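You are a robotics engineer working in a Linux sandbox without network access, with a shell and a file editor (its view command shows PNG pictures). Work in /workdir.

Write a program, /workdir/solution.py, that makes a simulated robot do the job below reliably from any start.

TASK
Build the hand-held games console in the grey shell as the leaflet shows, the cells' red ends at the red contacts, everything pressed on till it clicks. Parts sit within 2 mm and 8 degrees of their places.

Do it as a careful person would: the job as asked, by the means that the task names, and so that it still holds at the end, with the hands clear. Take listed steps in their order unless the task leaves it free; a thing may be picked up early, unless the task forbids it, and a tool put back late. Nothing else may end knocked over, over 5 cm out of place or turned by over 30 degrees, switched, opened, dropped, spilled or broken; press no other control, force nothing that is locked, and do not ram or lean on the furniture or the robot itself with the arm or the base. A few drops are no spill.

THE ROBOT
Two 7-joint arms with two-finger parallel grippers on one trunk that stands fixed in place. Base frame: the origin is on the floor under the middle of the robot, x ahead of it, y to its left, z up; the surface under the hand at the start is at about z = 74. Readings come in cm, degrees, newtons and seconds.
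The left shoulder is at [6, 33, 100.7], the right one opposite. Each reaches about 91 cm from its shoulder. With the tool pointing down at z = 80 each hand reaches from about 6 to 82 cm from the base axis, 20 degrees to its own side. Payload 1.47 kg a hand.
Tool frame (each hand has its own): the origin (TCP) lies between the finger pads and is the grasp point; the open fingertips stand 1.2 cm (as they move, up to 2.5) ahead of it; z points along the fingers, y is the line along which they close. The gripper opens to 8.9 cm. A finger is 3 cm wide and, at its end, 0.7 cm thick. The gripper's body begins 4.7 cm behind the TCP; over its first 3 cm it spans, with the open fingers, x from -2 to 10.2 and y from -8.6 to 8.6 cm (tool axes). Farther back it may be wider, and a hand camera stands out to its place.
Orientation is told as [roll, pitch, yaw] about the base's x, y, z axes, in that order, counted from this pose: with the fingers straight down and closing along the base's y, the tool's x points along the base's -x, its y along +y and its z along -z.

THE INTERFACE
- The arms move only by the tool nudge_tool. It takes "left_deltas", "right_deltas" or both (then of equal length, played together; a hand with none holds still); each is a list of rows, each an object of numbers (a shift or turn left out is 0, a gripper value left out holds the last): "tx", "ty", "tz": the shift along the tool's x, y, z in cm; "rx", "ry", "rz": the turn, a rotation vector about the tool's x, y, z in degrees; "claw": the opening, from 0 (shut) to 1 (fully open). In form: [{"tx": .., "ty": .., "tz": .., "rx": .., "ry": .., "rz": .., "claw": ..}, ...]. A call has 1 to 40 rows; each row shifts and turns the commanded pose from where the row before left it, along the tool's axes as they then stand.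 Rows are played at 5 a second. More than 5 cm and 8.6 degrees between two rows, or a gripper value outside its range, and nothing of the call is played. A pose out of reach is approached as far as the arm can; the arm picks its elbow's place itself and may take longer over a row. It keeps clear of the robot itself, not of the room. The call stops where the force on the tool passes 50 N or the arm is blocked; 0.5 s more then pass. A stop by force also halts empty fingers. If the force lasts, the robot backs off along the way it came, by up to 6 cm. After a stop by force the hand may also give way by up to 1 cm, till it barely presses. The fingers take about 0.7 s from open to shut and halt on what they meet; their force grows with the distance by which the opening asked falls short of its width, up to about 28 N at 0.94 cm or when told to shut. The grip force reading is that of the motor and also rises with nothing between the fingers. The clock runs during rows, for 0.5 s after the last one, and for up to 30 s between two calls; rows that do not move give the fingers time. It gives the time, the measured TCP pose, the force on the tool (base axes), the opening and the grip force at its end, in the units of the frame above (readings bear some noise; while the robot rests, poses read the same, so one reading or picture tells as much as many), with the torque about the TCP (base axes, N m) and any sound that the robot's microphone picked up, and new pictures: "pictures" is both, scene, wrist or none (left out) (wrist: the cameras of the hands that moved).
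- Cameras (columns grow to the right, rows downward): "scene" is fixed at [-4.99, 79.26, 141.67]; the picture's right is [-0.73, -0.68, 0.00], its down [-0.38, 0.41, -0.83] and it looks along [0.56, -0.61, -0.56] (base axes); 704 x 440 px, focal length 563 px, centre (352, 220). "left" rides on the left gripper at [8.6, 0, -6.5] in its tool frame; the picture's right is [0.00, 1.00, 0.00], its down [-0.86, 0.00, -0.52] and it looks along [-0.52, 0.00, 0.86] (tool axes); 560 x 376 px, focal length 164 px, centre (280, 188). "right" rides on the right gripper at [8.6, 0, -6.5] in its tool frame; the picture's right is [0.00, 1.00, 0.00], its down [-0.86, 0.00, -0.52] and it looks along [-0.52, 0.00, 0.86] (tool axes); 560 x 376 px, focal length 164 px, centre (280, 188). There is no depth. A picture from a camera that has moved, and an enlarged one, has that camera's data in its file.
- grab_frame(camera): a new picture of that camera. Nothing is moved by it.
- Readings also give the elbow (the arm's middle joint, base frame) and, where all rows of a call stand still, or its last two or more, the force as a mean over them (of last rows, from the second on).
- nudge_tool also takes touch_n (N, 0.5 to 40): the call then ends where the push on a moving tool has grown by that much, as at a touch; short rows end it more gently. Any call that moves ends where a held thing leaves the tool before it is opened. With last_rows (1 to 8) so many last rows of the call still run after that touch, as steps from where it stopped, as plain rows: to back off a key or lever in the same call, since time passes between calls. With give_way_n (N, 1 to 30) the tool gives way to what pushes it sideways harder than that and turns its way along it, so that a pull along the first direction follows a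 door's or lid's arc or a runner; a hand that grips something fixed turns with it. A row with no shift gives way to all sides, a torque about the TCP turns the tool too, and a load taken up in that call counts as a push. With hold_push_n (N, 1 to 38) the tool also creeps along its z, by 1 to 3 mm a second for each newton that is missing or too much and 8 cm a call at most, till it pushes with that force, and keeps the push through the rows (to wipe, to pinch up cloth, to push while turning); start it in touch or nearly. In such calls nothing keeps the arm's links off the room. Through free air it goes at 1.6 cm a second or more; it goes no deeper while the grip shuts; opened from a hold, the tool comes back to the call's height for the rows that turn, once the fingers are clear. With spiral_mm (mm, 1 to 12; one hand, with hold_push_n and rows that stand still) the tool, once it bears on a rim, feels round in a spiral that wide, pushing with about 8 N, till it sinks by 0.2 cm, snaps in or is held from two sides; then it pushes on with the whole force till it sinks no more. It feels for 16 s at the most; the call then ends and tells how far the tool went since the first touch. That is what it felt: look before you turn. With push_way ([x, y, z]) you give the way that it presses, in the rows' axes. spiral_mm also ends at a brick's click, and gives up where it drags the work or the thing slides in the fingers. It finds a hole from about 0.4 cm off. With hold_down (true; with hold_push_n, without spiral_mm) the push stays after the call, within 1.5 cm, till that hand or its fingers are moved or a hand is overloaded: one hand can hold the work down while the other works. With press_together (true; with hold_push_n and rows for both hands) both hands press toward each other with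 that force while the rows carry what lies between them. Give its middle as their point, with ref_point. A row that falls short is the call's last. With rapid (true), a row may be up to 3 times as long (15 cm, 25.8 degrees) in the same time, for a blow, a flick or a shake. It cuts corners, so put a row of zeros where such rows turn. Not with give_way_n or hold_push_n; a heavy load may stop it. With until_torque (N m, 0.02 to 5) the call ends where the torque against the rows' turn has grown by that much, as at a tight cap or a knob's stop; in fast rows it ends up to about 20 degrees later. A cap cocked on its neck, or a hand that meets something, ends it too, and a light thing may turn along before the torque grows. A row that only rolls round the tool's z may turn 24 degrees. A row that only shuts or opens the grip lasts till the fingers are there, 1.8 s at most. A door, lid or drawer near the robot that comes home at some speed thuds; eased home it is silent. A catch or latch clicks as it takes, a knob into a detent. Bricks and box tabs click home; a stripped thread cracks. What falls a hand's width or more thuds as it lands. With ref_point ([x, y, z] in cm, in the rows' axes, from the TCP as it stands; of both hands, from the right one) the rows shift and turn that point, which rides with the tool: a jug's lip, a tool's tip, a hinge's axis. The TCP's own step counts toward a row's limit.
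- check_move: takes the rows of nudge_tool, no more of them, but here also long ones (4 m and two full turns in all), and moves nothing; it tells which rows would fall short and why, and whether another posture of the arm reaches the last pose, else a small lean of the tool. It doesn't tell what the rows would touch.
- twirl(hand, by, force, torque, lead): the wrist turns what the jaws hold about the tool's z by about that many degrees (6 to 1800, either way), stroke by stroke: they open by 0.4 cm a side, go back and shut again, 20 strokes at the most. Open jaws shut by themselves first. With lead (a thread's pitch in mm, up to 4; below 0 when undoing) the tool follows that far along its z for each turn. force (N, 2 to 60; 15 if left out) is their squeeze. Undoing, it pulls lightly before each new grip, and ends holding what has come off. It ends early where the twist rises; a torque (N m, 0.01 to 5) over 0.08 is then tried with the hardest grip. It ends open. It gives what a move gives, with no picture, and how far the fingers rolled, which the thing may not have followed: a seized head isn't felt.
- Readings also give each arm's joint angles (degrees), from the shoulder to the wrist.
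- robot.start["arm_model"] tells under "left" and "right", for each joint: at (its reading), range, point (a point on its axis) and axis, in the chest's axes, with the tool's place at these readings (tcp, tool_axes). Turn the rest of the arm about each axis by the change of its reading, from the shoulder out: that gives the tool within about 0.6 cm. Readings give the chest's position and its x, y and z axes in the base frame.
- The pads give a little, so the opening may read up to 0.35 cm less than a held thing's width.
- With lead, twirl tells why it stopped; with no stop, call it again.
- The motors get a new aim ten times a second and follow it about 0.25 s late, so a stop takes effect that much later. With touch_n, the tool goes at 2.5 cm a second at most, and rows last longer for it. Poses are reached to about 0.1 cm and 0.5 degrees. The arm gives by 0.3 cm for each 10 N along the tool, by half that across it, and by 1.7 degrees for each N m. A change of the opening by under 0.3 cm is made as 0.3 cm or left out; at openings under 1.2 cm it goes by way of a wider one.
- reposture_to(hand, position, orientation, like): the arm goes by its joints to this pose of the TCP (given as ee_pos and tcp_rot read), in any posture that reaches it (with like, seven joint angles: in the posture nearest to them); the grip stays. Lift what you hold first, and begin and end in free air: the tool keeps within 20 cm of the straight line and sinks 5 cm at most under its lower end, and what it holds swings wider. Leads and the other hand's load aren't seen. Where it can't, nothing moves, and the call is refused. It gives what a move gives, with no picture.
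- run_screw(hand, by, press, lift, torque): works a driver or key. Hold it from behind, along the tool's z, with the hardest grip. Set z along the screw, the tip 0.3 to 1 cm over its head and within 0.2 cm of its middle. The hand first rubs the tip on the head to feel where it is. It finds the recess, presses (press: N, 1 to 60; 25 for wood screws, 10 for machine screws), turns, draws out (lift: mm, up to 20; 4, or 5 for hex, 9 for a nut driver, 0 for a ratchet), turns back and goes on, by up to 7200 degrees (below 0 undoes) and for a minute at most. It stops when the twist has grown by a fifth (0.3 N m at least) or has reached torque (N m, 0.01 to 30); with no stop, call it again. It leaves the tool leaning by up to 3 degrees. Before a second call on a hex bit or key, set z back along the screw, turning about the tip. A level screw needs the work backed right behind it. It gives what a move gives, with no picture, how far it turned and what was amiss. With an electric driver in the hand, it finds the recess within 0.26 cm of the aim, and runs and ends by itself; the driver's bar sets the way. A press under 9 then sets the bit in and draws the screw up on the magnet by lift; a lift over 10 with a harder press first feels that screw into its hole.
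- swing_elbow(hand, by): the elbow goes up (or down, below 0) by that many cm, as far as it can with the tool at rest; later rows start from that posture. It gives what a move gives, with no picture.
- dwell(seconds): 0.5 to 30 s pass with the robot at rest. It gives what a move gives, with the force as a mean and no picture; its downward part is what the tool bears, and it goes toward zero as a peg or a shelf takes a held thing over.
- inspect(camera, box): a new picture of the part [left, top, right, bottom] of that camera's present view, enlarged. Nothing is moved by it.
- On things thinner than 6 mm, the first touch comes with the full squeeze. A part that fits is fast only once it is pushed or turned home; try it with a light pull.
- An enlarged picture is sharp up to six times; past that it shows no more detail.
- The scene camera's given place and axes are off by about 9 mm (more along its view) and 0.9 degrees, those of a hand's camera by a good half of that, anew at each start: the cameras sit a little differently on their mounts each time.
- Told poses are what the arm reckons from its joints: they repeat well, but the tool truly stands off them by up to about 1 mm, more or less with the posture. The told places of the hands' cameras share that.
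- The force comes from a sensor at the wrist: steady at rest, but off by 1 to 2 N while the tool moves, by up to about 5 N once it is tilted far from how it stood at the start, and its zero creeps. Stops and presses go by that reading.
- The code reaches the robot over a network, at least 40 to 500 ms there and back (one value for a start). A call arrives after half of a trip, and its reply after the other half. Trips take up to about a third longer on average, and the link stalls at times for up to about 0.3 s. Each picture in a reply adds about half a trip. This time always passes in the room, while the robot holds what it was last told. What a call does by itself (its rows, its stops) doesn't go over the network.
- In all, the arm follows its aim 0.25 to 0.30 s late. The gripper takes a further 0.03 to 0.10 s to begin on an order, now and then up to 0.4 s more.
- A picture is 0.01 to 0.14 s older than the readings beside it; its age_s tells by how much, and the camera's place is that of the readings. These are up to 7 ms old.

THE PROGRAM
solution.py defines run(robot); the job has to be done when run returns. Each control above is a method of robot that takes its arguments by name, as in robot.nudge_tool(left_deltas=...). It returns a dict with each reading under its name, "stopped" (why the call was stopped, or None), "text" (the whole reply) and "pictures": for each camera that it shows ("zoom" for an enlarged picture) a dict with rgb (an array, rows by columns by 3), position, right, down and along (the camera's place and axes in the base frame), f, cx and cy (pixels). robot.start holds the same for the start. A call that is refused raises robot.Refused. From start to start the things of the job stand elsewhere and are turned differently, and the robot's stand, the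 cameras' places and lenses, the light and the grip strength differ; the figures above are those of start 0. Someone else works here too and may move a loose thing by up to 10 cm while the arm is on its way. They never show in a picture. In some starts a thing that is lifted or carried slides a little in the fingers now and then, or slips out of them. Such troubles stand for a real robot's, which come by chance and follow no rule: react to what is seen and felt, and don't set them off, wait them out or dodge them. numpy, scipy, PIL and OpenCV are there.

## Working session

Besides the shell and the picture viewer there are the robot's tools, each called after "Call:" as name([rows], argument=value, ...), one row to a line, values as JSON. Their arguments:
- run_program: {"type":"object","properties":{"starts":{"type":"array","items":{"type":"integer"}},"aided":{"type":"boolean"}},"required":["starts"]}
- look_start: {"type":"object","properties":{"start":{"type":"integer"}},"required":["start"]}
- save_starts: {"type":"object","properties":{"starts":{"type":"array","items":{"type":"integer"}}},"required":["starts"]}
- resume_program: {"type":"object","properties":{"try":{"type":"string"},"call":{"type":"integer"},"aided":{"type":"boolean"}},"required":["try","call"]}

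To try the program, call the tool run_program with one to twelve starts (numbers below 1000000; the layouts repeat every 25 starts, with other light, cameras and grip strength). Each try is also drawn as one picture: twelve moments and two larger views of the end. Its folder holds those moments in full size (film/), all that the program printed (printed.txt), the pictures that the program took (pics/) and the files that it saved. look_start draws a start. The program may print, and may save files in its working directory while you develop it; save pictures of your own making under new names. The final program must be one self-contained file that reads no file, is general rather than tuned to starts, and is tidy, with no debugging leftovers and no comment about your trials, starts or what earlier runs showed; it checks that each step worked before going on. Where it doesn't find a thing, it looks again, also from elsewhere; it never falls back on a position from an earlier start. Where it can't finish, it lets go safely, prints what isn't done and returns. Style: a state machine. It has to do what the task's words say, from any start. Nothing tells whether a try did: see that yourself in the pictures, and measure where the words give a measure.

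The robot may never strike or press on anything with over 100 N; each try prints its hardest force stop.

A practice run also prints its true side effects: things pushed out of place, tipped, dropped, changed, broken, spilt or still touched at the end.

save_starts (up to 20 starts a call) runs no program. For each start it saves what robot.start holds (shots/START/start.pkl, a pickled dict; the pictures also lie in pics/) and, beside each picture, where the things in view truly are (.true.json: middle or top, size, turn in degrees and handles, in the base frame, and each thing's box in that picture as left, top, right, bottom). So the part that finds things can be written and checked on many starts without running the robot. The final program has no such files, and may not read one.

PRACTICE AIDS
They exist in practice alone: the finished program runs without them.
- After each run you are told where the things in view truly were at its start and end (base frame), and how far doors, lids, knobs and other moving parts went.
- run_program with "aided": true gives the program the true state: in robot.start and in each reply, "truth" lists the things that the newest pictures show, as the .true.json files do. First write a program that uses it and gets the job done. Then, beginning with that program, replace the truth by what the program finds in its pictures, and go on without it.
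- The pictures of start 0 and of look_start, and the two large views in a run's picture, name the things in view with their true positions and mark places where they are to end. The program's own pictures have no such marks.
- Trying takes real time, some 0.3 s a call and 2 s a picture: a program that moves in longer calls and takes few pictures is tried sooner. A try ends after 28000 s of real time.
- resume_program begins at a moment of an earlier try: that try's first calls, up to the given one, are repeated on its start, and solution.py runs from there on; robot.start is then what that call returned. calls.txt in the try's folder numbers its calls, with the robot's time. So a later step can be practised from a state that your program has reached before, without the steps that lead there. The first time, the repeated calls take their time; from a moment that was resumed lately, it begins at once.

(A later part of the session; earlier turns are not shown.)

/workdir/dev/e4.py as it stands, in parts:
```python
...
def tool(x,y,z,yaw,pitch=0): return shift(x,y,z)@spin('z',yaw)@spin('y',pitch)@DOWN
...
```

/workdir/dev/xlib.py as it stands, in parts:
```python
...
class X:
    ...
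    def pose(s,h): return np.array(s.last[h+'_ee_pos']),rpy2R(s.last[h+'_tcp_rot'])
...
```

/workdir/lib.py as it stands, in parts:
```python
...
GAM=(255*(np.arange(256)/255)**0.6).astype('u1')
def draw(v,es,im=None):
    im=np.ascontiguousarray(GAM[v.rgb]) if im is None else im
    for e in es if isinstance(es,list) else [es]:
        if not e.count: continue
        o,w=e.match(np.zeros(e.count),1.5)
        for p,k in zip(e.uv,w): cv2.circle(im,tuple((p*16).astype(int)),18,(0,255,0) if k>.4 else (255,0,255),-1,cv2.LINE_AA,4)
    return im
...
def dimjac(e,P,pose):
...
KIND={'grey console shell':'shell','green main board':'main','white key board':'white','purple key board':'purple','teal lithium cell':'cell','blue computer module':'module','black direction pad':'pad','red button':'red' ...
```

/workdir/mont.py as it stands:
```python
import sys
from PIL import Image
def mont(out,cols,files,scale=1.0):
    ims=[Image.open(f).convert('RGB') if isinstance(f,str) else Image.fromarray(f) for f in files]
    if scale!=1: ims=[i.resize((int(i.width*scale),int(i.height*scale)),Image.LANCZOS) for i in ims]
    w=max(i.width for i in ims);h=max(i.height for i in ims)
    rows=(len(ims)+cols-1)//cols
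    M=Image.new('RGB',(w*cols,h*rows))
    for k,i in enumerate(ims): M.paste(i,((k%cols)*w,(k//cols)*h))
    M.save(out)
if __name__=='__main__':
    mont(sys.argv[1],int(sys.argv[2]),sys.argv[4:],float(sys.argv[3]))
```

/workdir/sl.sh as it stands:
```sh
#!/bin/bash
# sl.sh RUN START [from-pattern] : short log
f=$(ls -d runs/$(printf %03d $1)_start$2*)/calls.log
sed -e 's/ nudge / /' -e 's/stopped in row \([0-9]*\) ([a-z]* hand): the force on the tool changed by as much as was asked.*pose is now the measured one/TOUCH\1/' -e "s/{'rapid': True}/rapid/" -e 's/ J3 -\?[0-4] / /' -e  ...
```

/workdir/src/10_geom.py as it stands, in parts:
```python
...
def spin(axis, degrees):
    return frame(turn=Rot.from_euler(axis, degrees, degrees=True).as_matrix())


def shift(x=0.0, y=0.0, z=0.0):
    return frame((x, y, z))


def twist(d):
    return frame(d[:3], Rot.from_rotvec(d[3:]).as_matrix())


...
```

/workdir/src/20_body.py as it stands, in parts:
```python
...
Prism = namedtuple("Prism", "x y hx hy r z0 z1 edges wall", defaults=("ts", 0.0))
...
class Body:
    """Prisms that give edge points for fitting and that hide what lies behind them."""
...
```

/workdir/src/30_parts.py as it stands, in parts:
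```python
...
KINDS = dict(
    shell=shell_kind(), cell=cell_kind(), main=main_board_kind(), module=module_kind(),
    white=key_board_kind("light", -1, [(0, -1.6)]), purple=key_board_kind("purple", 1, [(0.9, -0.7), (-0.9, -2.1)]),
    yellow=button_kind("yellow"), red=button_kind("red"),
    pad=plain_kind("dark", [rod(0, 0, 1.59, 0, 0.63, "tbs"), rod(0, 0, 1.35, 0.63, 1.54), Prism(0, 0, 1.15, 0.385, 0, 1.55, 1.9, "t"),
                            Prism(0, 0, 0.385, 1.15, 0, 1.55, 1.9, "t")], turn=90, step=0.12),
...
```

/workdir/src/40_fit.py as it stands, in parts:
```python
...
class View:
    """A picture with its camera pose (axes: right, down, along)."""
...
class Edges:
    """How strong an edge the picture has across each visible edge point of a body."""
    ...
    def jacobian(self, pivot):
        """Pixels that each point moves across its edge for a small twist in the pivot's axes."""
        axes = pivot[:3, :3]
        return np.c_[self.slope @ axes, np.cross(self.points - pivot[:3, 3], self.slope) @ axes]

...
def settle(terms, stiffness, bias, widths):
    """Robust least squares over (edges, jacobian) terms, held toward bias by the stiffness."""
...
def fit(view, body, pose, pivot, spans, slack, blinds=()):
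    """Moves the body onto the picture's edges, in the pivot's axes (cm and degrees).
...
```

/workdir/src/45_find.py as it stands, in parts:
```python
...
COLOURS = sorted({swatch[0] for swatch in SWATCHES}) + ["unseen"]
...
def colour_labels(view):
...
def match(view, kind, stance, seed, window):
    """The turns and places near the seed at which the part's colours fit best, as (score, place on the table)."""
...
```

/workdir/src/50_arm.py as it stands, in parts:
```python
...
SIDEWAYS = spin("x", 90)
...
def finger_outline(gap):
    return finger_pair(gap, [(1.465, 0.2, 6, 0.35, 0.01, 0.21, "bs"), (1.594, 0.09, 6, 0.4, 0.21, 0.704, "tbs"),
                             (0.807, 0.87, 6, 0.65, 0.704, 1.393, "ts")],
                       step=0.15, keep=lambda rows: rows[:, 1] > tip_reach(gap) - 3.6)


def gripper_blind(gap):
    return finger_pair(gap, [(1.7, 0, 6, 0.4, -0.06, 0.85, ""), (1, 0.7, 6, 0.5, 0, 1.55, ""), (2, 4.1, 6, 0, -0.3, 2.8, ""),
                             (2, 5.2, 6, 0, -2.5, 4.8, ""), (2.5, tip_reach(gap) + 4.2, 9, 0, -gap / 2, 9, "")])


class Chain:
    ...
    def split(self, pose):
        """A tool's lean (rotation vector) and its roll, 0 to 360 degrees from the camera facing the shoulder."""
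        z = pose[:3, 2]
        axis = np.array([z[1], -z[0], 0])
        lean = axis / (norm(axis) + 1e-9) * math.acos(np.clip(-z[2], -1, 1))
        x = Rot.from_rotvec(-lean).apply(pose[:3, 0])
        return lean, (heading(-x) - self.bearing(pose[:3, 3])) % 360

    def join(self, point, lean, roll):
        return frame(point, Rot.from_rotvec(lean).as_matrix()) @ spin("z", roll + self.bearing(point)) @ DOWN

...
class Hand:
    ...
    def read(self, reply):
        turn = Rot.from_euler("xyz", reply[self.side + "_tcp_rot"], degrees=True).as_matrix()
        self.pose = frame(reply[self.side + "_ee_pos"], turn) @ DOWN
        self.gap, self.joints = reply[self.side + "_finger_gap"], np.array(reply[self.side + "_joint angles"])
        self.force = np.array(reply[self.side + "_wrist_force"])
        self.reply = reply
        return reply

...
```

View /workdir/runs/010_start0/film.png

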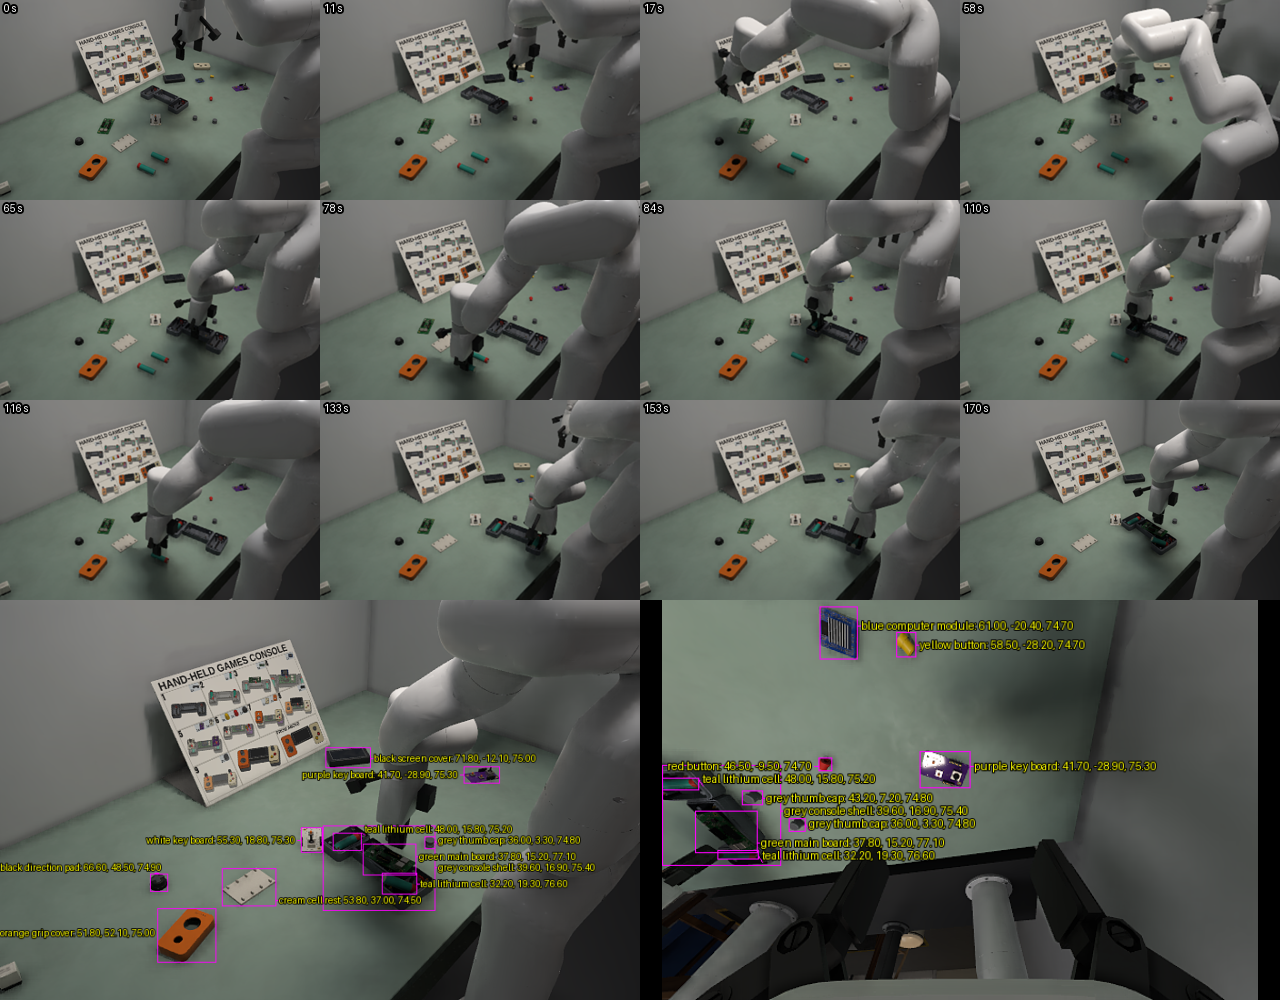

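```bash
cd /workdir && ./sl.sh 10 1 | sed -n '/left cell/,$p' | cut -c1-150 | tail -32; echo; ./sl.sh 10 4 | sed -n '/-- insert/,$p' | cut -c1-150; ./sl.sh 10 3 | tail -8
```

```text
#41 t82.0 rapid l n12 [36.08 12.43 82.04] [0.3 0.1 -179.6] F[-0.1 -0.2 -0.6] g1.81/28 J3 24 J7 32 
   > held cell 0.71 137 [0.07 -0.03 -0.07 | 0.0 0.3 -0.3]
   > shell 0.56 642 [0.01 -0.12 0.12 | 0.0 0.0 -0.3] z 74.12
#43 t83.7  l n4 [35.9 12.31 80.58] [0.3 0.1 180.0] F[-0.2 -0.1 -0.4] g1.81/28 J3 24 J7 33 
   > held cell 0.76 135 [0.09 0.01 -0.11 | 0.0 1.0 0.2]
   > shell 0.54 601 [0.02 -0.02 0.04 | -0.0 0.0 0.1] z 74.16
#45 t85.4  l n4 [35.87 12.31 79.67] [0.2 -1.1 180.0] F[-0.2 0.0 -0.3] g1.81/28 J3 24 J7 33 
   > entry [-0.09 -0.01 2.47 | -0.1 0.1 -0.1]
#46 t87.9 touch_n: 3 l n12 [35.95 12.36 77.89] [0.2 -1.1 180.0] F[-0.3 0.1 -0.9] g1.81/28 J3 24 J7 35 stopped in row 9 (left hand): the force on the t
   > touch [-0.01 0.04 0.69 | -0.1 0.1 -0.1]
#47 t89.5 hold_push_n: 6 l n5 [36.03 12.27 77.77] [0.2 -0.9 179.9] F[-0.2 0.9 3.6] g1.81/28 J3 24 J7 35 
   > push 6 [0.08 -0.05 0.57 | -0.1 -0.1 -0.2]
#48 t91.1 hold_push_n: 12 l n5 [36.07 12.21 77.27] [-0.2 -0.7 180.0] F[-2.3 2.0 9.1] g1.81/28 J3 24 J7 37 heard: snap
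   > push 12 [0.13 -0.09 0.07 | 0.3 -0.3 -0.1]
#49 t92.8 hold_push_n: 20 l n5 [36.16 12.16 77.19] [-0.1 -0.6 179.9] F[-4.7 3.1 18.8] g1.81/28 J3 23 J7 37 
   > push 20 [0.22 -0.14 -0.01 | 0.2 -0.4 -0.2]
#50 t94.4 hold_push_n: 30 l n5 [36.21 12.14 77.07] [-0.1 -0.7 179.9] F[-6.7 4.1 28.8] g1.81/28 J3 23 J7 37 
   > push 30 [0.27 -0.16 -0.13 | 0.2 -0.3 -0.2]
#51 t111.2 hold_push_n: 25 spiral_mm: 2 l n3 [36.4 12.3 77.06] [-0.3 -0.9 179.7] F[-1.6 1.9 9.3] g1.81/28 J3 22 J7 37 the left tool went since the fir
   > spiral [0.45 0.01 -0.14 | 0.4 -0.1 -0.4]
#52 t113.0  l n1 [36.35 12.32 77.05] [-0.3 -0.8 179.7] F[-0.6 0.1 -0.3] g1.97/0 J3 22 J7 37 
#53 t114.7  l n5 [36.4 12.22 80.3] [-0.3 -1.2 -179.8] F[-0.3 -0.1 -1.9] g2.05/0 J3 23 J7 33 
   > after 0.38 246 [-0.18 -0.31 0.07 | 0.0 0.0 1.5]
   > -- choose
   > ===== right cell seat left 0.7
   > -- approach
#55 t117.5 rapid l n10 [55.67 26.04 80.87] [-0.1 0.3 161.6] F[-0.3 0.0 -1.7] g2.73/0 J3 10 J7 -7 
   > relocate cell [(0.51 0.31 185)] [-2.05  1.13  0.  ] -27.4
   > -- search
#57 t120.4 rapid l n5 [55.65 26.13 90.86] [0.1 0.1 161.4] F[-0.6 0.1 -1.7] g2.83/0 J3 11 J7 -9 
   > search [(0.55 lying array([55.3  25.88]))]
   > -- choose

   > -- insert
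#41 t79.1 rapid l n11 [38.95 12.41 82.03] [0.3 -0.5 179.8] F[0.3 0.1 -0.5] g1.80/27 J3 13 J7 31 
   > held cell 0.66 129 [0.16 -0.04 -0.15 | 0.0 1.1 0.4]
   > shell 0.54 679 [0.03 0.01 0.13 | 0.0 -0.0 0.4] z 74.13
#43 t80.7  l n4 [38.85 12.35 80.43] [-0.1 -1.7 -179.1] F[0.0 0.0 -0.6] g1.80/28 J3 13 J7 32 
   > held cell 0.77 132 [0.08 0.06 -0.10 | 0.0 0.6 -0.8]
   > shell 0.56 594 [0.02 0.00 0.03 | -0.0 0.0 -0.6] z 74.17
#45 t82.2  l n4 [38.8 12.43 79.54] [0.2 -2.1 179.9] F[0.5 0.1 -0.3] g1.80/28 J3 12 J7 31 
   > entry [-0.08 -0.06 2.47 | -0.1 -0.0 0.4]
#46 t84.7 touch_n: 3 l n12 [38.94 12.47 77.79] [0.2 -2.1 179.4] F[0.7 0.3 -1.2] g1.80/28 J3 12 J7 31 stopped in row 9 (left hand): the force on the to
   > touch [0.06 -0.02 0.72 | -0.1 -0.0 -0.1]
#47 t86.3 hold_push_n: 6 l n5 [38.96 12.45 77.71] [0.3 -1.9 179.3] F[-0.4 -0.5 3.9] g1.80/28 J3 12 J7 31 
   > push 6 [0.09 -0.05 0.64 | -0.2 -0.2 -0.2]
#48 t87.9 hold_push_n: 12 l n5 [38.99 12.44 77.26] [0.3 -1.7 179.3] F[-1.6 2.0 8.5] g1.80/28 J3 12 J7 32 heard: snap
   > push 12 [0.13 -0.06 0.19 | -0.2 -0.4 -0.2]
#49 t89.5 hold_push_n: 20 l n5 [39.12 12.33 77.15] [0.4 -1.3 179.2] F[-3.8 1.3 19.1] g1.80/28 J3 12 J7 32 
   > push 20 [0.28 -0.17 0.09 | -0.3 -0.8 -0.3]
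#50 t91.1 hold_push_n: 30 l n5 [39.18 12.31 76.96] [0.4 -1.5 179.3] F[-5.0 3.7 27.9] g1.80/28 J3 12 J7 32 
   > push 30 [0.33 -0.19 -0.10 | -0.3 -0.6 -0.2]
#51 t107.9 hold_push_n: 25 spiral_mm: 2 l n3 [39.4 12.39 77.0] [-0.1 -1.8 179.1] F[-2.1 1.0 9.6] g1.80/28 J3 12 J7 32 the left tool went since the fir
   > spiral [0.54 -0.09 -0.07 | 0.2 -0.3 -0.4]
#52 t110.0  l n1 [39.37 12.41 77.0] [-0.1 -1.7 179.1] F[0.7 0.1 0.1] g1.96/0 J3 12 J7 32 
#53 t111.7  l n5 [39.36 12.39 80.16] [0.0 -2.1 179.0] F[0.8 -0.2 -1.6] g2.04/0 J3 12 J7 30 
   > after 0.4 246 [-0.31 -0.13 -0.32 | 0.0 0.0 0.4]
   > -- choose
   > ===== right cell seat left 0.8
   > -- approach
#55 t115.0 rapid l n13 [50.33 47.68 80.8] [-0.1 0.0 160.5] F[0.1 0.0 -1.6] g2.64/0 J3 -11 J7 -41 
   > relocate cell [(0.5 0.38 181)] [ 2.24 -1.18 -0.  ] 175.9
   > -- search
#57 t117.0 rapid l n5 [50.3 47.71 90.86] [-0.1 0.2 160.4] F[0.4 0.6 -1.8] g2.72/0 J3 -12 J7 -39 
   > search []
   > -- choose
   > -- grasp
#26 t55.7  l n3 [65.24 13.84 79.49] [0.0 0.1 179.0] F[-0.1 0.1 0.4] g7.27/0 J3 -7 J7 14 
#27 t57.5 touch_n: 6 l n6 [65.29 13.89 76.85] [0.1 -0.2 179.2] F[0.2 0.1 0.0] g7.27/0 J3 -6 J7 14 
#28 t59.1  l n1 [65.3 13.9 76.86] [0.1 -0.1 179.2] F[-0.4 0.3 0.4] g5.80/28 J3 -6 J7 13 
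   > grasp off [0.01 -0.00 0.01 | -0.1 -0.1 -0.0]
#29 t60.1  l n2 [65.26 13.93 78.32] [0.1 -0.2 179.2] F[0.0 0.1 -1.4] g5.80/28 J3 -6 J7 14 
   > -- set_down
#30 t61.9 rapid l n14 [55.28 10.69 83.98] [-0.1 0.1 152.6] F[-0.3 0.7 -0.3] g0.00/23 J7 -3 stopped in row 6 (left hand): the held thing left the tool
```

```bash
cd /workdir
cat >> lib.py <<'E'
def runviews(run,s):
    L=pickle.load(open(glob.glob('/workdir/runs/%03d_start%d*/log.pkl'%(run,s))[0],'rb')); n=-1; V={}
    for name,k,r in L:
        if name=='view':
            v=View(last['pictures']['zoom']); v.pose,v.tool,v.gap,v.table=r; v.side=k; v.blinds=[(gripper_blind(v.gap),v.tool@SIDEWAYS)]; v.truth=last.get('truth'); V[n]=v
        else: n+=1; last=r
    return V
def show(T): return '[%.2f %.2f %.2f | %.1f %.1f %.1f]'%(*T[:3,3],*Rot.from_matrix(T[:3,:3]).as_rotvec(degrees=True))
PAL=dict(table=(90,130,100),dark=(40,40,40),light=(230,230,230),cream=(230,210,160),green=(0,150,0),teal=(0,200,200),blue=(0,0,255),purple=(150,0,200),red=(255,0,0),yellow=(255,255,0),orange=(255,130,0),unseen=(0,0,0))
def labelpic(v): return np.array([PAL[c] for c in COLOURS],'u1')[colour_labels(v)]
E
cat > t.py <<'E'
from lib import *
V=runviews(10,0)
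mont('v/a.png',3,[GAM[V[56].rgb],labelpic(V[56]),GAM[V[64].rgb],GAM[V[44].rgb],GAM[V[54].rgb],GAM[V[76].rgb]])
E
python t.py
```

```text
(no output)
```

View /workdir/v/a.png

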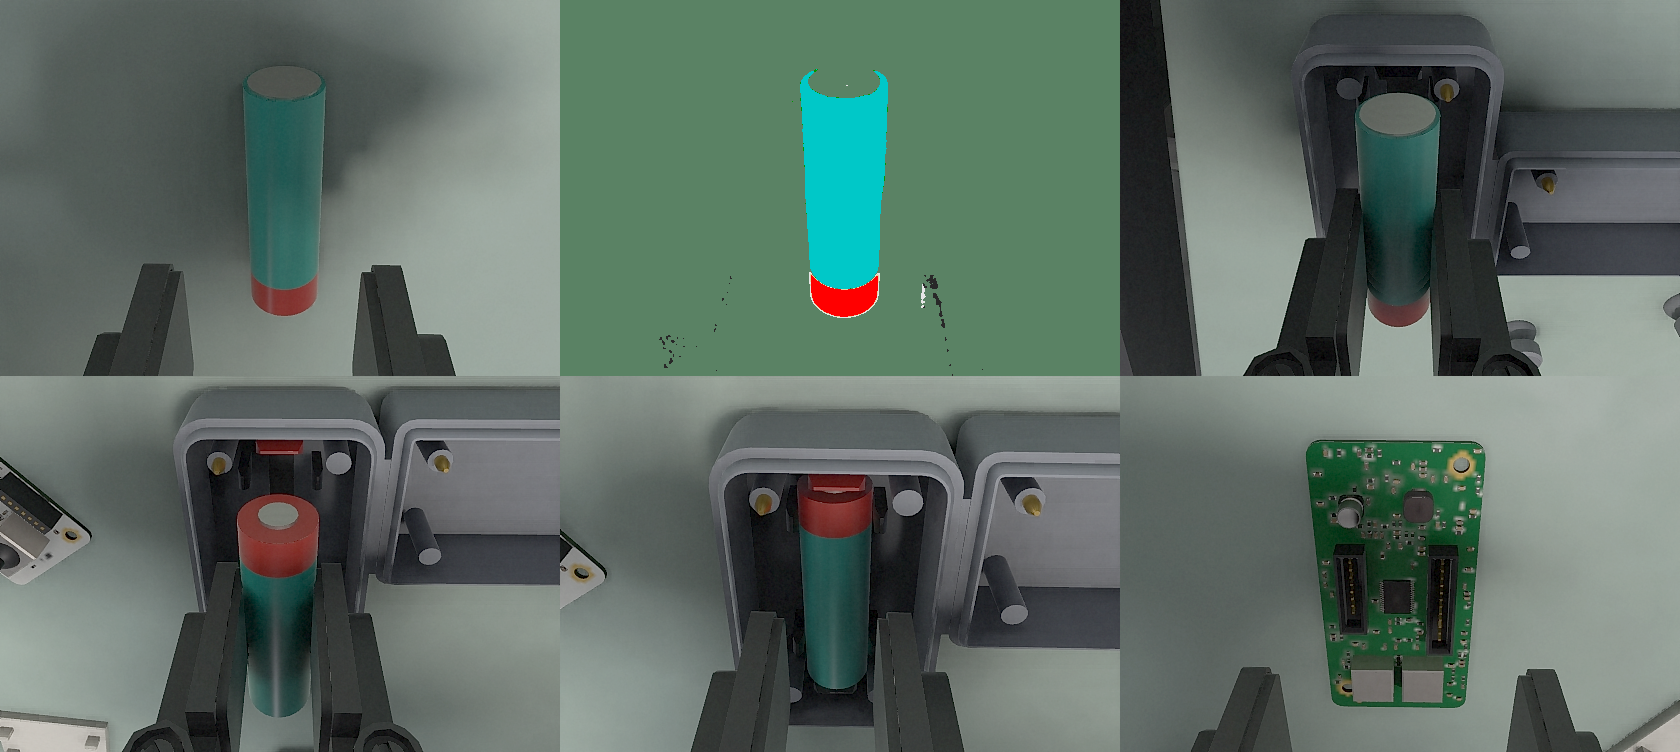

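```bash
cd /workdir && cat > t.py <<'E'
from lib import *
for s in (0,1,3,4):
    V=runviews(10,s); L=open('runs/010_start%d/calls.log'%s).read().split('\n')
    for i,l in enumerate(L):
        if 'relocate' in l:
            n=int(L[i-1].split()[0][1:]); name=l.split()[2]; v=V[n]; k=KINDS[name]; st='lying' if name=='cell' else 'upright'
            t=min((t for t in v.truth if KIND.get(t['name'])==name),key=lambda t:norm(np.array(t['centre'])-v.tool[:3,3]))
            B=shift(*t['centre'][:2],74)@spin('z',t['yaw']+(90 if name=='cell' else 0))
            if t['centre'][2]>76: continue
            f=fit(v,k.body,B@k.stances[st],B,(.2,.2,.3,0,0,1),(1,1,1,0,0,3)); P=f.pose@inv(k.stances[st])
            print(s,n,name,round(f.score,2),'tool axes',v.tool[:3,:3].T@(P[:3,3]-B[:3,3]))
    # finger fits at other gaps
    for n,v in V.items():
        if v.gap<8.5 and v.f>350:
            b=v.blinds; v.blinds=[]; P=v.tool@SIDEWAYS
            f=fit(v,finger_outline(v.gap),P,v.tool,(.2,.2,.2,0,0,0),(1,1,1,0,0,0)); v.blinds=b
            if f.count>150: print('   fingers',n,v.gap,round(f.score,2),f.count,show(inv(v.tool)@f.pose@inv(P)@v.tool))
E
python t.py
```

```text
0 25 shell 0.74 tool axes [-0.005 -0.045 -0.16 ]
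0 36 cell 0.78 tool axes [-0.221 -0.004  0.134]
0 56 cell 0.82 tool axes [-0.19  -0.04   0.277]
0 76 main 0.89 tool axes [-0.028  0.066 -0.077]
   fingers 36 3.33 0.87 178 [0.00 0.00 -0.02 | -0.0 -0.0 -0.0]
   fingers 42 1.79 0.69 270 [-0.22 -0.00 -0.22 | 0.0 -0.0 0.0]
   fingers 44 1.79 0.68 270 [-0.21 -0.00 -0.28 | 0.0 -0.0 0.0]
   fingers 54 2.0 0.84 233 [-0.02 0.01 0.02 | 0.0 -0.0 0.0]
   fingers 56 3.28 0.88 168 [0.02 0.00 -0.04 | 0.0 -0.0 -0.0]
   fingers 62 1.79 0.66 270 [-0.23 -0.01 -0.25 | 0.0 -0.0 0.0]
   fingers 64 1.79 0.67 270 [-0.23 -0.01 -0.31 | 0.0 -0.0 -0.0]
   fingers 74 2.0 0.53 225 [-0.14 -0.02 0.15 | -0.0 -0.0 0.0]
1 25 shell 0.66 tool axes [-0.011 -0.037 -0.158]
1 36 cell 0.78 tool axes [-0.257  0.048  0.373]
   fingers 36 3.35 0.81 194 [-0.04 0.00 0.05 | 0.0 -0.0 -0.0]
   fingers 42 1.81 0.62 276 [-0.27 0.00 0.27 | 0.0 -0.0 -0.0]
   fingers 44 1.81 0.63 276 [-0.27 -0.00 0.25 | 0.0 -0.0 -0.0]
   fingers 54 2.05 0.5 242 [-0.17 -0.00 -0.21 | -0.0 -0.0 -0.0]
   fingers 56 2.73 0.41 185 [-0.12 0.16 -0.16 | 0.0 -0.0 0.0]
3 25 shell 0.72 tool axes [ 0.033  0.131 -0.201]
4 25 shell 0.67 tool axes [ 0.014  0.069 -0.155]
4 36 cell 0.82 tool axes [-0.22  -0.15   0.234]
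   fingers 36 3.32 0.83 211 [-0.01 -0.00 -0.01 | -0.0 -0.0 -0.0]
   fingers 42 1.8 0.62 278 [-0.28 -0.01 0.26 | 0.0 -0.0 -0.0]
   fingers 44 1.8 0.66 278 [-0.27 -0.01 0.24 | 0.0 -0.0 -0.0]
   fingers 54 2.04 0.53 247 [-0.17 -0.02 -0.22 | 0.0 -0.0 -0.0]
   fingers 56 2.64 0.38 229 [0.09 0.20 0.22 | -0.0 -0.0 -0.0]
```

```bash
cd /workdir && cat dims2.py && cat > t.py <<'E'
from lib import *
V=runviews(10,0); v=V[25]; k=KINDS['shell']
t=[t for t in v.truth if 'shell' in t['name']][0]; B=shift(*t['centre'][:2],74)@spin('z',t['yaw'])
f=fit(v,k.body,B,B,(.2,.2,.3,0,0,1),(1,1,1,0,0,3)); e=Edges(v,k.body,f.pose,.3)
V=runviews(10,1); v2=V[44]
t=[t for t in v2.truth if 'shell' in t['name']][0]; B=shift(*t['centre'][:2],74)@spin('z',t['yaw'])
f=fit(v2,k.body,B,B,(.2,.2,.3,0,0,1),(1,1,1,0,0,3)); e2=Edges(v2,k.body,f.pose,.3); print(f)
mont('v/a.png',2,[draw(v,e),draw(v2,e2)],1.6)
E
python t.py
```

```text
from dims import *
from scipy.optimize import least_squares
poses=pickle.load(open('poses006.pkl','rb'))
V={i:View(S[i],twist(C[S[i]['hand']])) for i in range(74)}
def dimjac(e,P,pose):
    J=np.zeros((e.count,len(P),7)); g=e.slope@pose[:3,:3]
    for j,(row,s) in enumerate(zip(e.rows,g)):
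        k=int(row[6]); p=P[k]; L=int(row[7]); d=row[:2]-(p.x,p.y)
        if L: n=np.array([row[4],-row[3]])
        else:
            n=d-np.sign(d)*(p.hx-p.r,p.hy-p.r); n=n/(norm(n)+1e-9)
        J[j,k,0],J[j,k,1]=s[0],s[1]
        if L==ord('i'): J[j,k,6]=-s[:2]@n
        if p.r==p.hx==p.hy: J[j,k,2]=s[:2]@n
        else:
            J[j,k,2]=s[0]*np.sign(d[0]); J[j,k,3]=s[1]*np.sign(d[1])
        if L==ord('b'): J[j,k,4]=s[2]
        elif L: J[j,k,5]=s[2]
    return J.reshape(e.count,-1)
def refine(n,idx,fixed,rounds=(4,3,2,1.5,1.2,1)):
    P=list(M[n])
    for w in rounds:
        B=Body(P,.15); nd=7*len(P); N=nd+6*len(idx); terms=[];piv=[]
        for k,i in enumerate(idx):
            e=Edges(V[i],B,poses[i],.25); J=np.zeros((e.count,N)); J[:,:nd]=dimjac(e,P,poses[i])
            pv=frame(poses[i][:3,3]); piv.append(pv); J[:,nd+6*k:nd+6*k+6]=e.jacobian(pv); terms.append((e,J))
        st=np.r_[np.full(nd,1/.1**2),np.tile([1,1,1/.05**2]+[1/.001**2]*2+[100],len(idx))]
        st[nd+2::6]=1/.02**2 if n in('cap','button','pad','cell') else 1
        for k,c in fixed:
            for a in c: st[7*k+'xyXYbtw'.index(a)]=1e9
        d=settle(terms,st,np.zeros(N),(w,w))
        for k,p in enumerate(P):
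            a=d[7*k:7*k+7]; c=p.r==p.hx==p.hy
            P[k]=p._replace(x=p.x+a[0],y=p.y+a[1],hx=p.hx+a[2],hy=p.hy+(a[2] if c else a[3]),r=p.r+(a[2] if c else 0),z0=p.z0+(a[5] if p.z0==p.z1 else a[4]),z1=p.z1+a[5],wall=p.wall+a[6])
        for k,i in enumerate(idx): poses[i]=piv[k]@twist(d[nd+6*k:nd+6*k+6])@inv(piv[k])@poses[i]
    print(n,np.round([e.match(np.zeros(e.count),1.2)[1].mean() for e,_ in terms],2),'z',np.round([poses[i][2,3] for i in idx],2))
    for p in P: print('   ',' '.join('%.2f'%v for v in p[:7]),p.edges,'%.2f'%p.wall if p.wall else '')
    M[n]=P
if __name__=='__main__':
  # hand-eye from the rich models
  CF=[]
  for n,idx,*_ in OBJ:
    if n in('shell','white','main','orange','rest','purple','cream','screen'):
        B=Body(M[n],.2)
        for i in idx:
            f=fit(V[i],B,poses[i],frame(poses[i][:3,3]),(.1,.1,.1,0,0,0),(1,1,1,2,2,2)); CF.append((n,i,inv(V[i].pose)@f.pose))
  MOUNT=frame((8.6,0,-6.5),Rot.from_matrix(np.array([[0,1,0],[-.857,0,-.515],[-.515,0,.857]]).T).as_matrix())
  for h in('left','right'):
   for src in('cam','tcp'):
    D=[(n,V[i].told if src=='cam' else frame(*S[i]['pose'])@MOUNT,T,i) for n,i,T in CF if S[i]['hand']==h]
    names=sorted({d[0] for d in D})
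    def res(x):
        W=[A@twist(x)@T for n,A,T,i in D]; r=[]
        for n in names:
            w=[a for a,d in zip(W,D) if d[0]==n]; m=np.mean([a[:3,3] for a in w],0); m[2]=74
            r+=[np.r_[a[:3,3]-m,8*a[:2,2]] for a in w]
        return np.ravel(r)
    r=least_squares(res,C[h],loss='soft_l1',f_scale=.05)
    print(h,src,r.x[:3],np.degrees(r.x[3:]),r.fun.reshape(-1,5).std(0))
    print('   ',{n:np.round(np.mean([(A@twist(r.x)@T)[:3,3] for m,A,T,i in D if m==n],0),2).tolist() for n in names})
    if src=='cam': C[h]=r.x
  pickle.dump(C,open('cal006.pkl','wb'))
Fit(pose=array([[ 0.   ,  1.   ,  0.   , 36.085],
       [-1.   ,  0.   ,  0.   ,  3.828],
       [ 0.   , -0.   ,  1.   , 74.171],
       [ 0.   ,  0.   ,  0.   ,  1.   ]]), score=0.5315168904498411, count=481)
```

View /workdir/v/a.png

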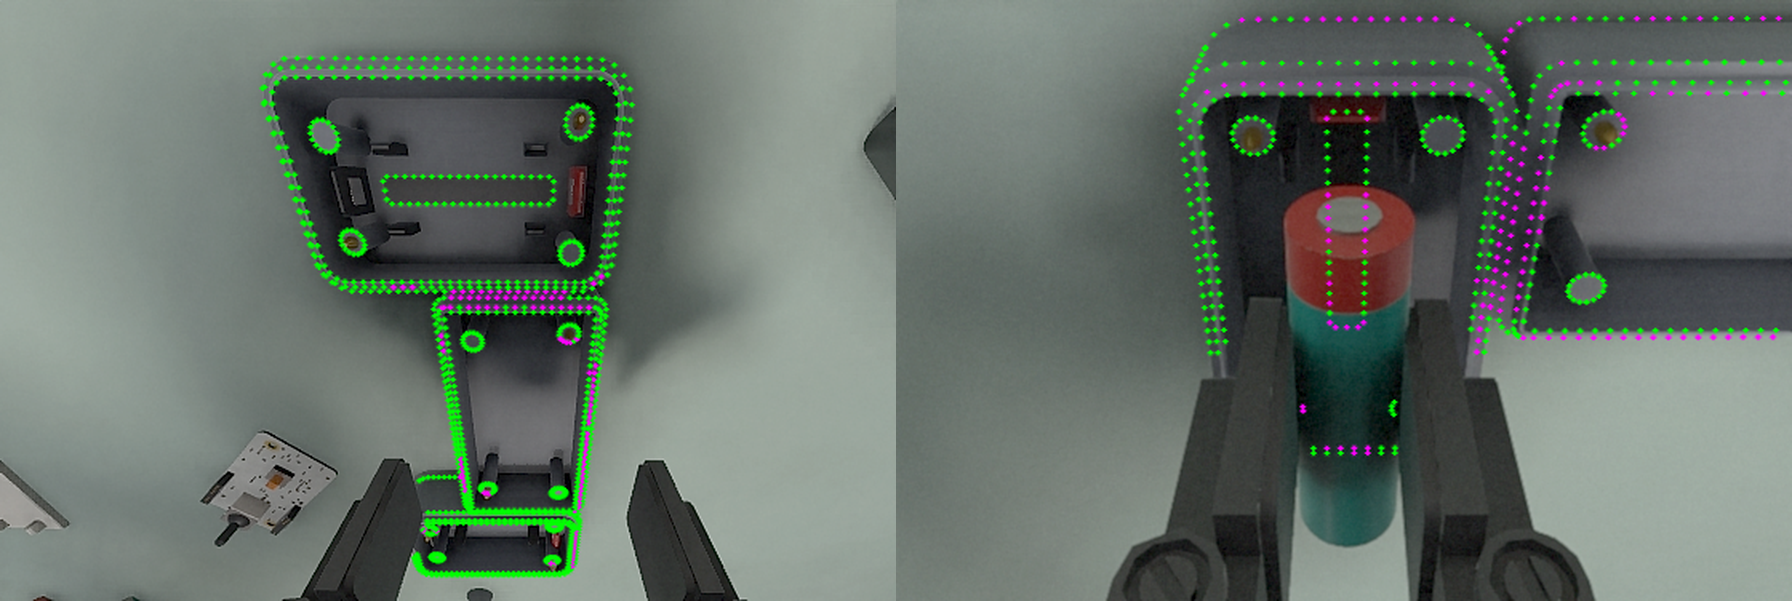

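```bash
cd /workdir && cat > dev/dimfit.py <<'E'
from lib import *
def refine(P,items,rounds=(4,3,2,1.5,1.2,1),zs=.01,free='xyXYbtw',step=.15):
    """items: [view, base, rest, blinds]"""
    P=list(P)
    for w in rounds:
        B=Body(P,step); nd=7*len(P); N=nd+6*len(items); terms=[]
        for k,(v,base,rest,bl) in enumerate(items):
            e=Edges(v,B,base@rest,.3,bl); J=np.zeros((e.count,N)); J[:,:nd]=dimjac(e,P,base@rest); J[:,nd+6*k:nd+6*k+6]=e.jacobian(base); terms.append((e,J))
        st=np.r_[np.tile([1/.1**2 if c in free else 1e9 for c in 'xyXYbtw'],len(P)),np.tile([1,1,1/zs**2]+[1/.0002**2]*2+[100],len(items))]
        bias=np.zeros(N); bias[nd+2::6]=[it.z0-it[1][2,3] if hasattr(it,'z0') else 74-it[1][2,3] for it in items]
        d=settle(terms,st,bias,(w,w))
        for k,p in enumerate(P):
            a=d[7*k:7*k+7]; c=p.r==p.hx==p.hy
            P[k]=p._replace(x=p.x+a[0],y=p.y+a[1],hx=p.hx+a[2],hy=p.hy+(a[2] if c else a[3]),r=p.r+(a[2] if c else 0),z0=p.z0+(a[5] if p.z0==p.z1 else a[4]),z1=p.z1+a[5],wall=p.wall+a[6])
        for k,it in enumerate(items): it[1]=it[1]@twist(d[nd+6*k:nd+6*k+6])
    print(np.round([e.match(np.zeros(e.count),1.2)[1].mean() for e,_ in terms],2),'z',np.round([it[1][2,3] for it in items],2))
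    for p in P: print('   ',' '.join('%.2f'%v for v in p[:7]),p.edges,'%.2f'%p.wall if p.wall else '')
    return P
E
cat > t.py <<'E'
from dev.dimfit import *
k=KINDS['shell']; items=[]
def up(p):
    return p._replace(z0=p.z0+.15*(p.z0>2),z1=p.z1+.15*(p.z1>2))
P=[up(p) for p in k.body.prisms]
for s in (0,1,3,4):
  V=runviews(10,s)
  for n in (25,42,44,62,64):
    if n not in V: continue
    v=V[n]; t=[t for t in v.truth if 'shell' in t['name']][0]; B=shift(*t['centre'][:2],74)@spin('z',t['yaw'])
    bl=[] if n==25 else [(Body([Prism(0,0,4,1.05,0,1,3)]),v.tool)]
    f=fit(v,Body(P),B,B,(.2,.2,0,0,0,1),(1,1,0,0,0,3),bl); items.append([v,f.pose,np.eye(4),bl])
refine(P,items,zs=.002)
E
python t.py
```

```text
[0.72 0.71 0.69 0.65 0.69 0.71 0.56 0.6  0.74 0.66 0.59 0.62] z [74. 74. 74. 74. 74. 74. 74. 74. 74. 74. 74. 74.]
    0.00 1.71 5.55 2.89 0.50 -0.00 2.37 tb 0.40
    -0.01 1.71 5.33 2.65 0.28 2.40 2.64 ti 0.15
    -8.52 -0.00 2.81 4.60 1.00 0.36 2.37 tbs 0.40
    -8.54 -0.02 2.55 4.34 0.78 2.40 2.72 ti 0.15
    8.52 0.08 2.85 4.58 1.00 0.15 2.22 tbs 0.40
    8.53 -0.00 2.40 4.18 0.78 2.40 2.77 ti 0.00
    -8.52 -0.03 0.40 2.85 0.00 0.15 0.15 t 
    8.52 -0.07 0.39 2.86 0.00 0.45 0.45 t 
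    4.21 3.42 0.35 0.35 0.35 0.20 2.41 t 
    -4.25 3.41 0.32 0.32 0.32 0.20 2.39 t 
    4.00 -0.09 0.30 0.30 0.30 0.20 2.51 t 
    -3.93 -0.01 0.35 0.35 0.35 0.20 2.42 t 
    -6.93 3.31 0.35 0.35 0.35 0.20 2.42 t 
    -10.13 3.31 0.35 0.35 0.35 0.20 2.40 t 
    -7.24 -3.26 0.36 0.36 0.36 0.20 2.50 t 
    -9.82 -3.28 0.36 0.36 0.36 0.20 2.45 t 
    10.14 3.31 0.35 0.35 0.35 0.20 2.40 t 
    6.92 3.32 0.36 0.36 0.36 0.20 2.42 t 
    9.82 -3.30 0.35 0.35 0.35 0.20 2.45 t 
    7.23 -3.30 0.35 0.35 0.35 0.20 2.45 t 
```

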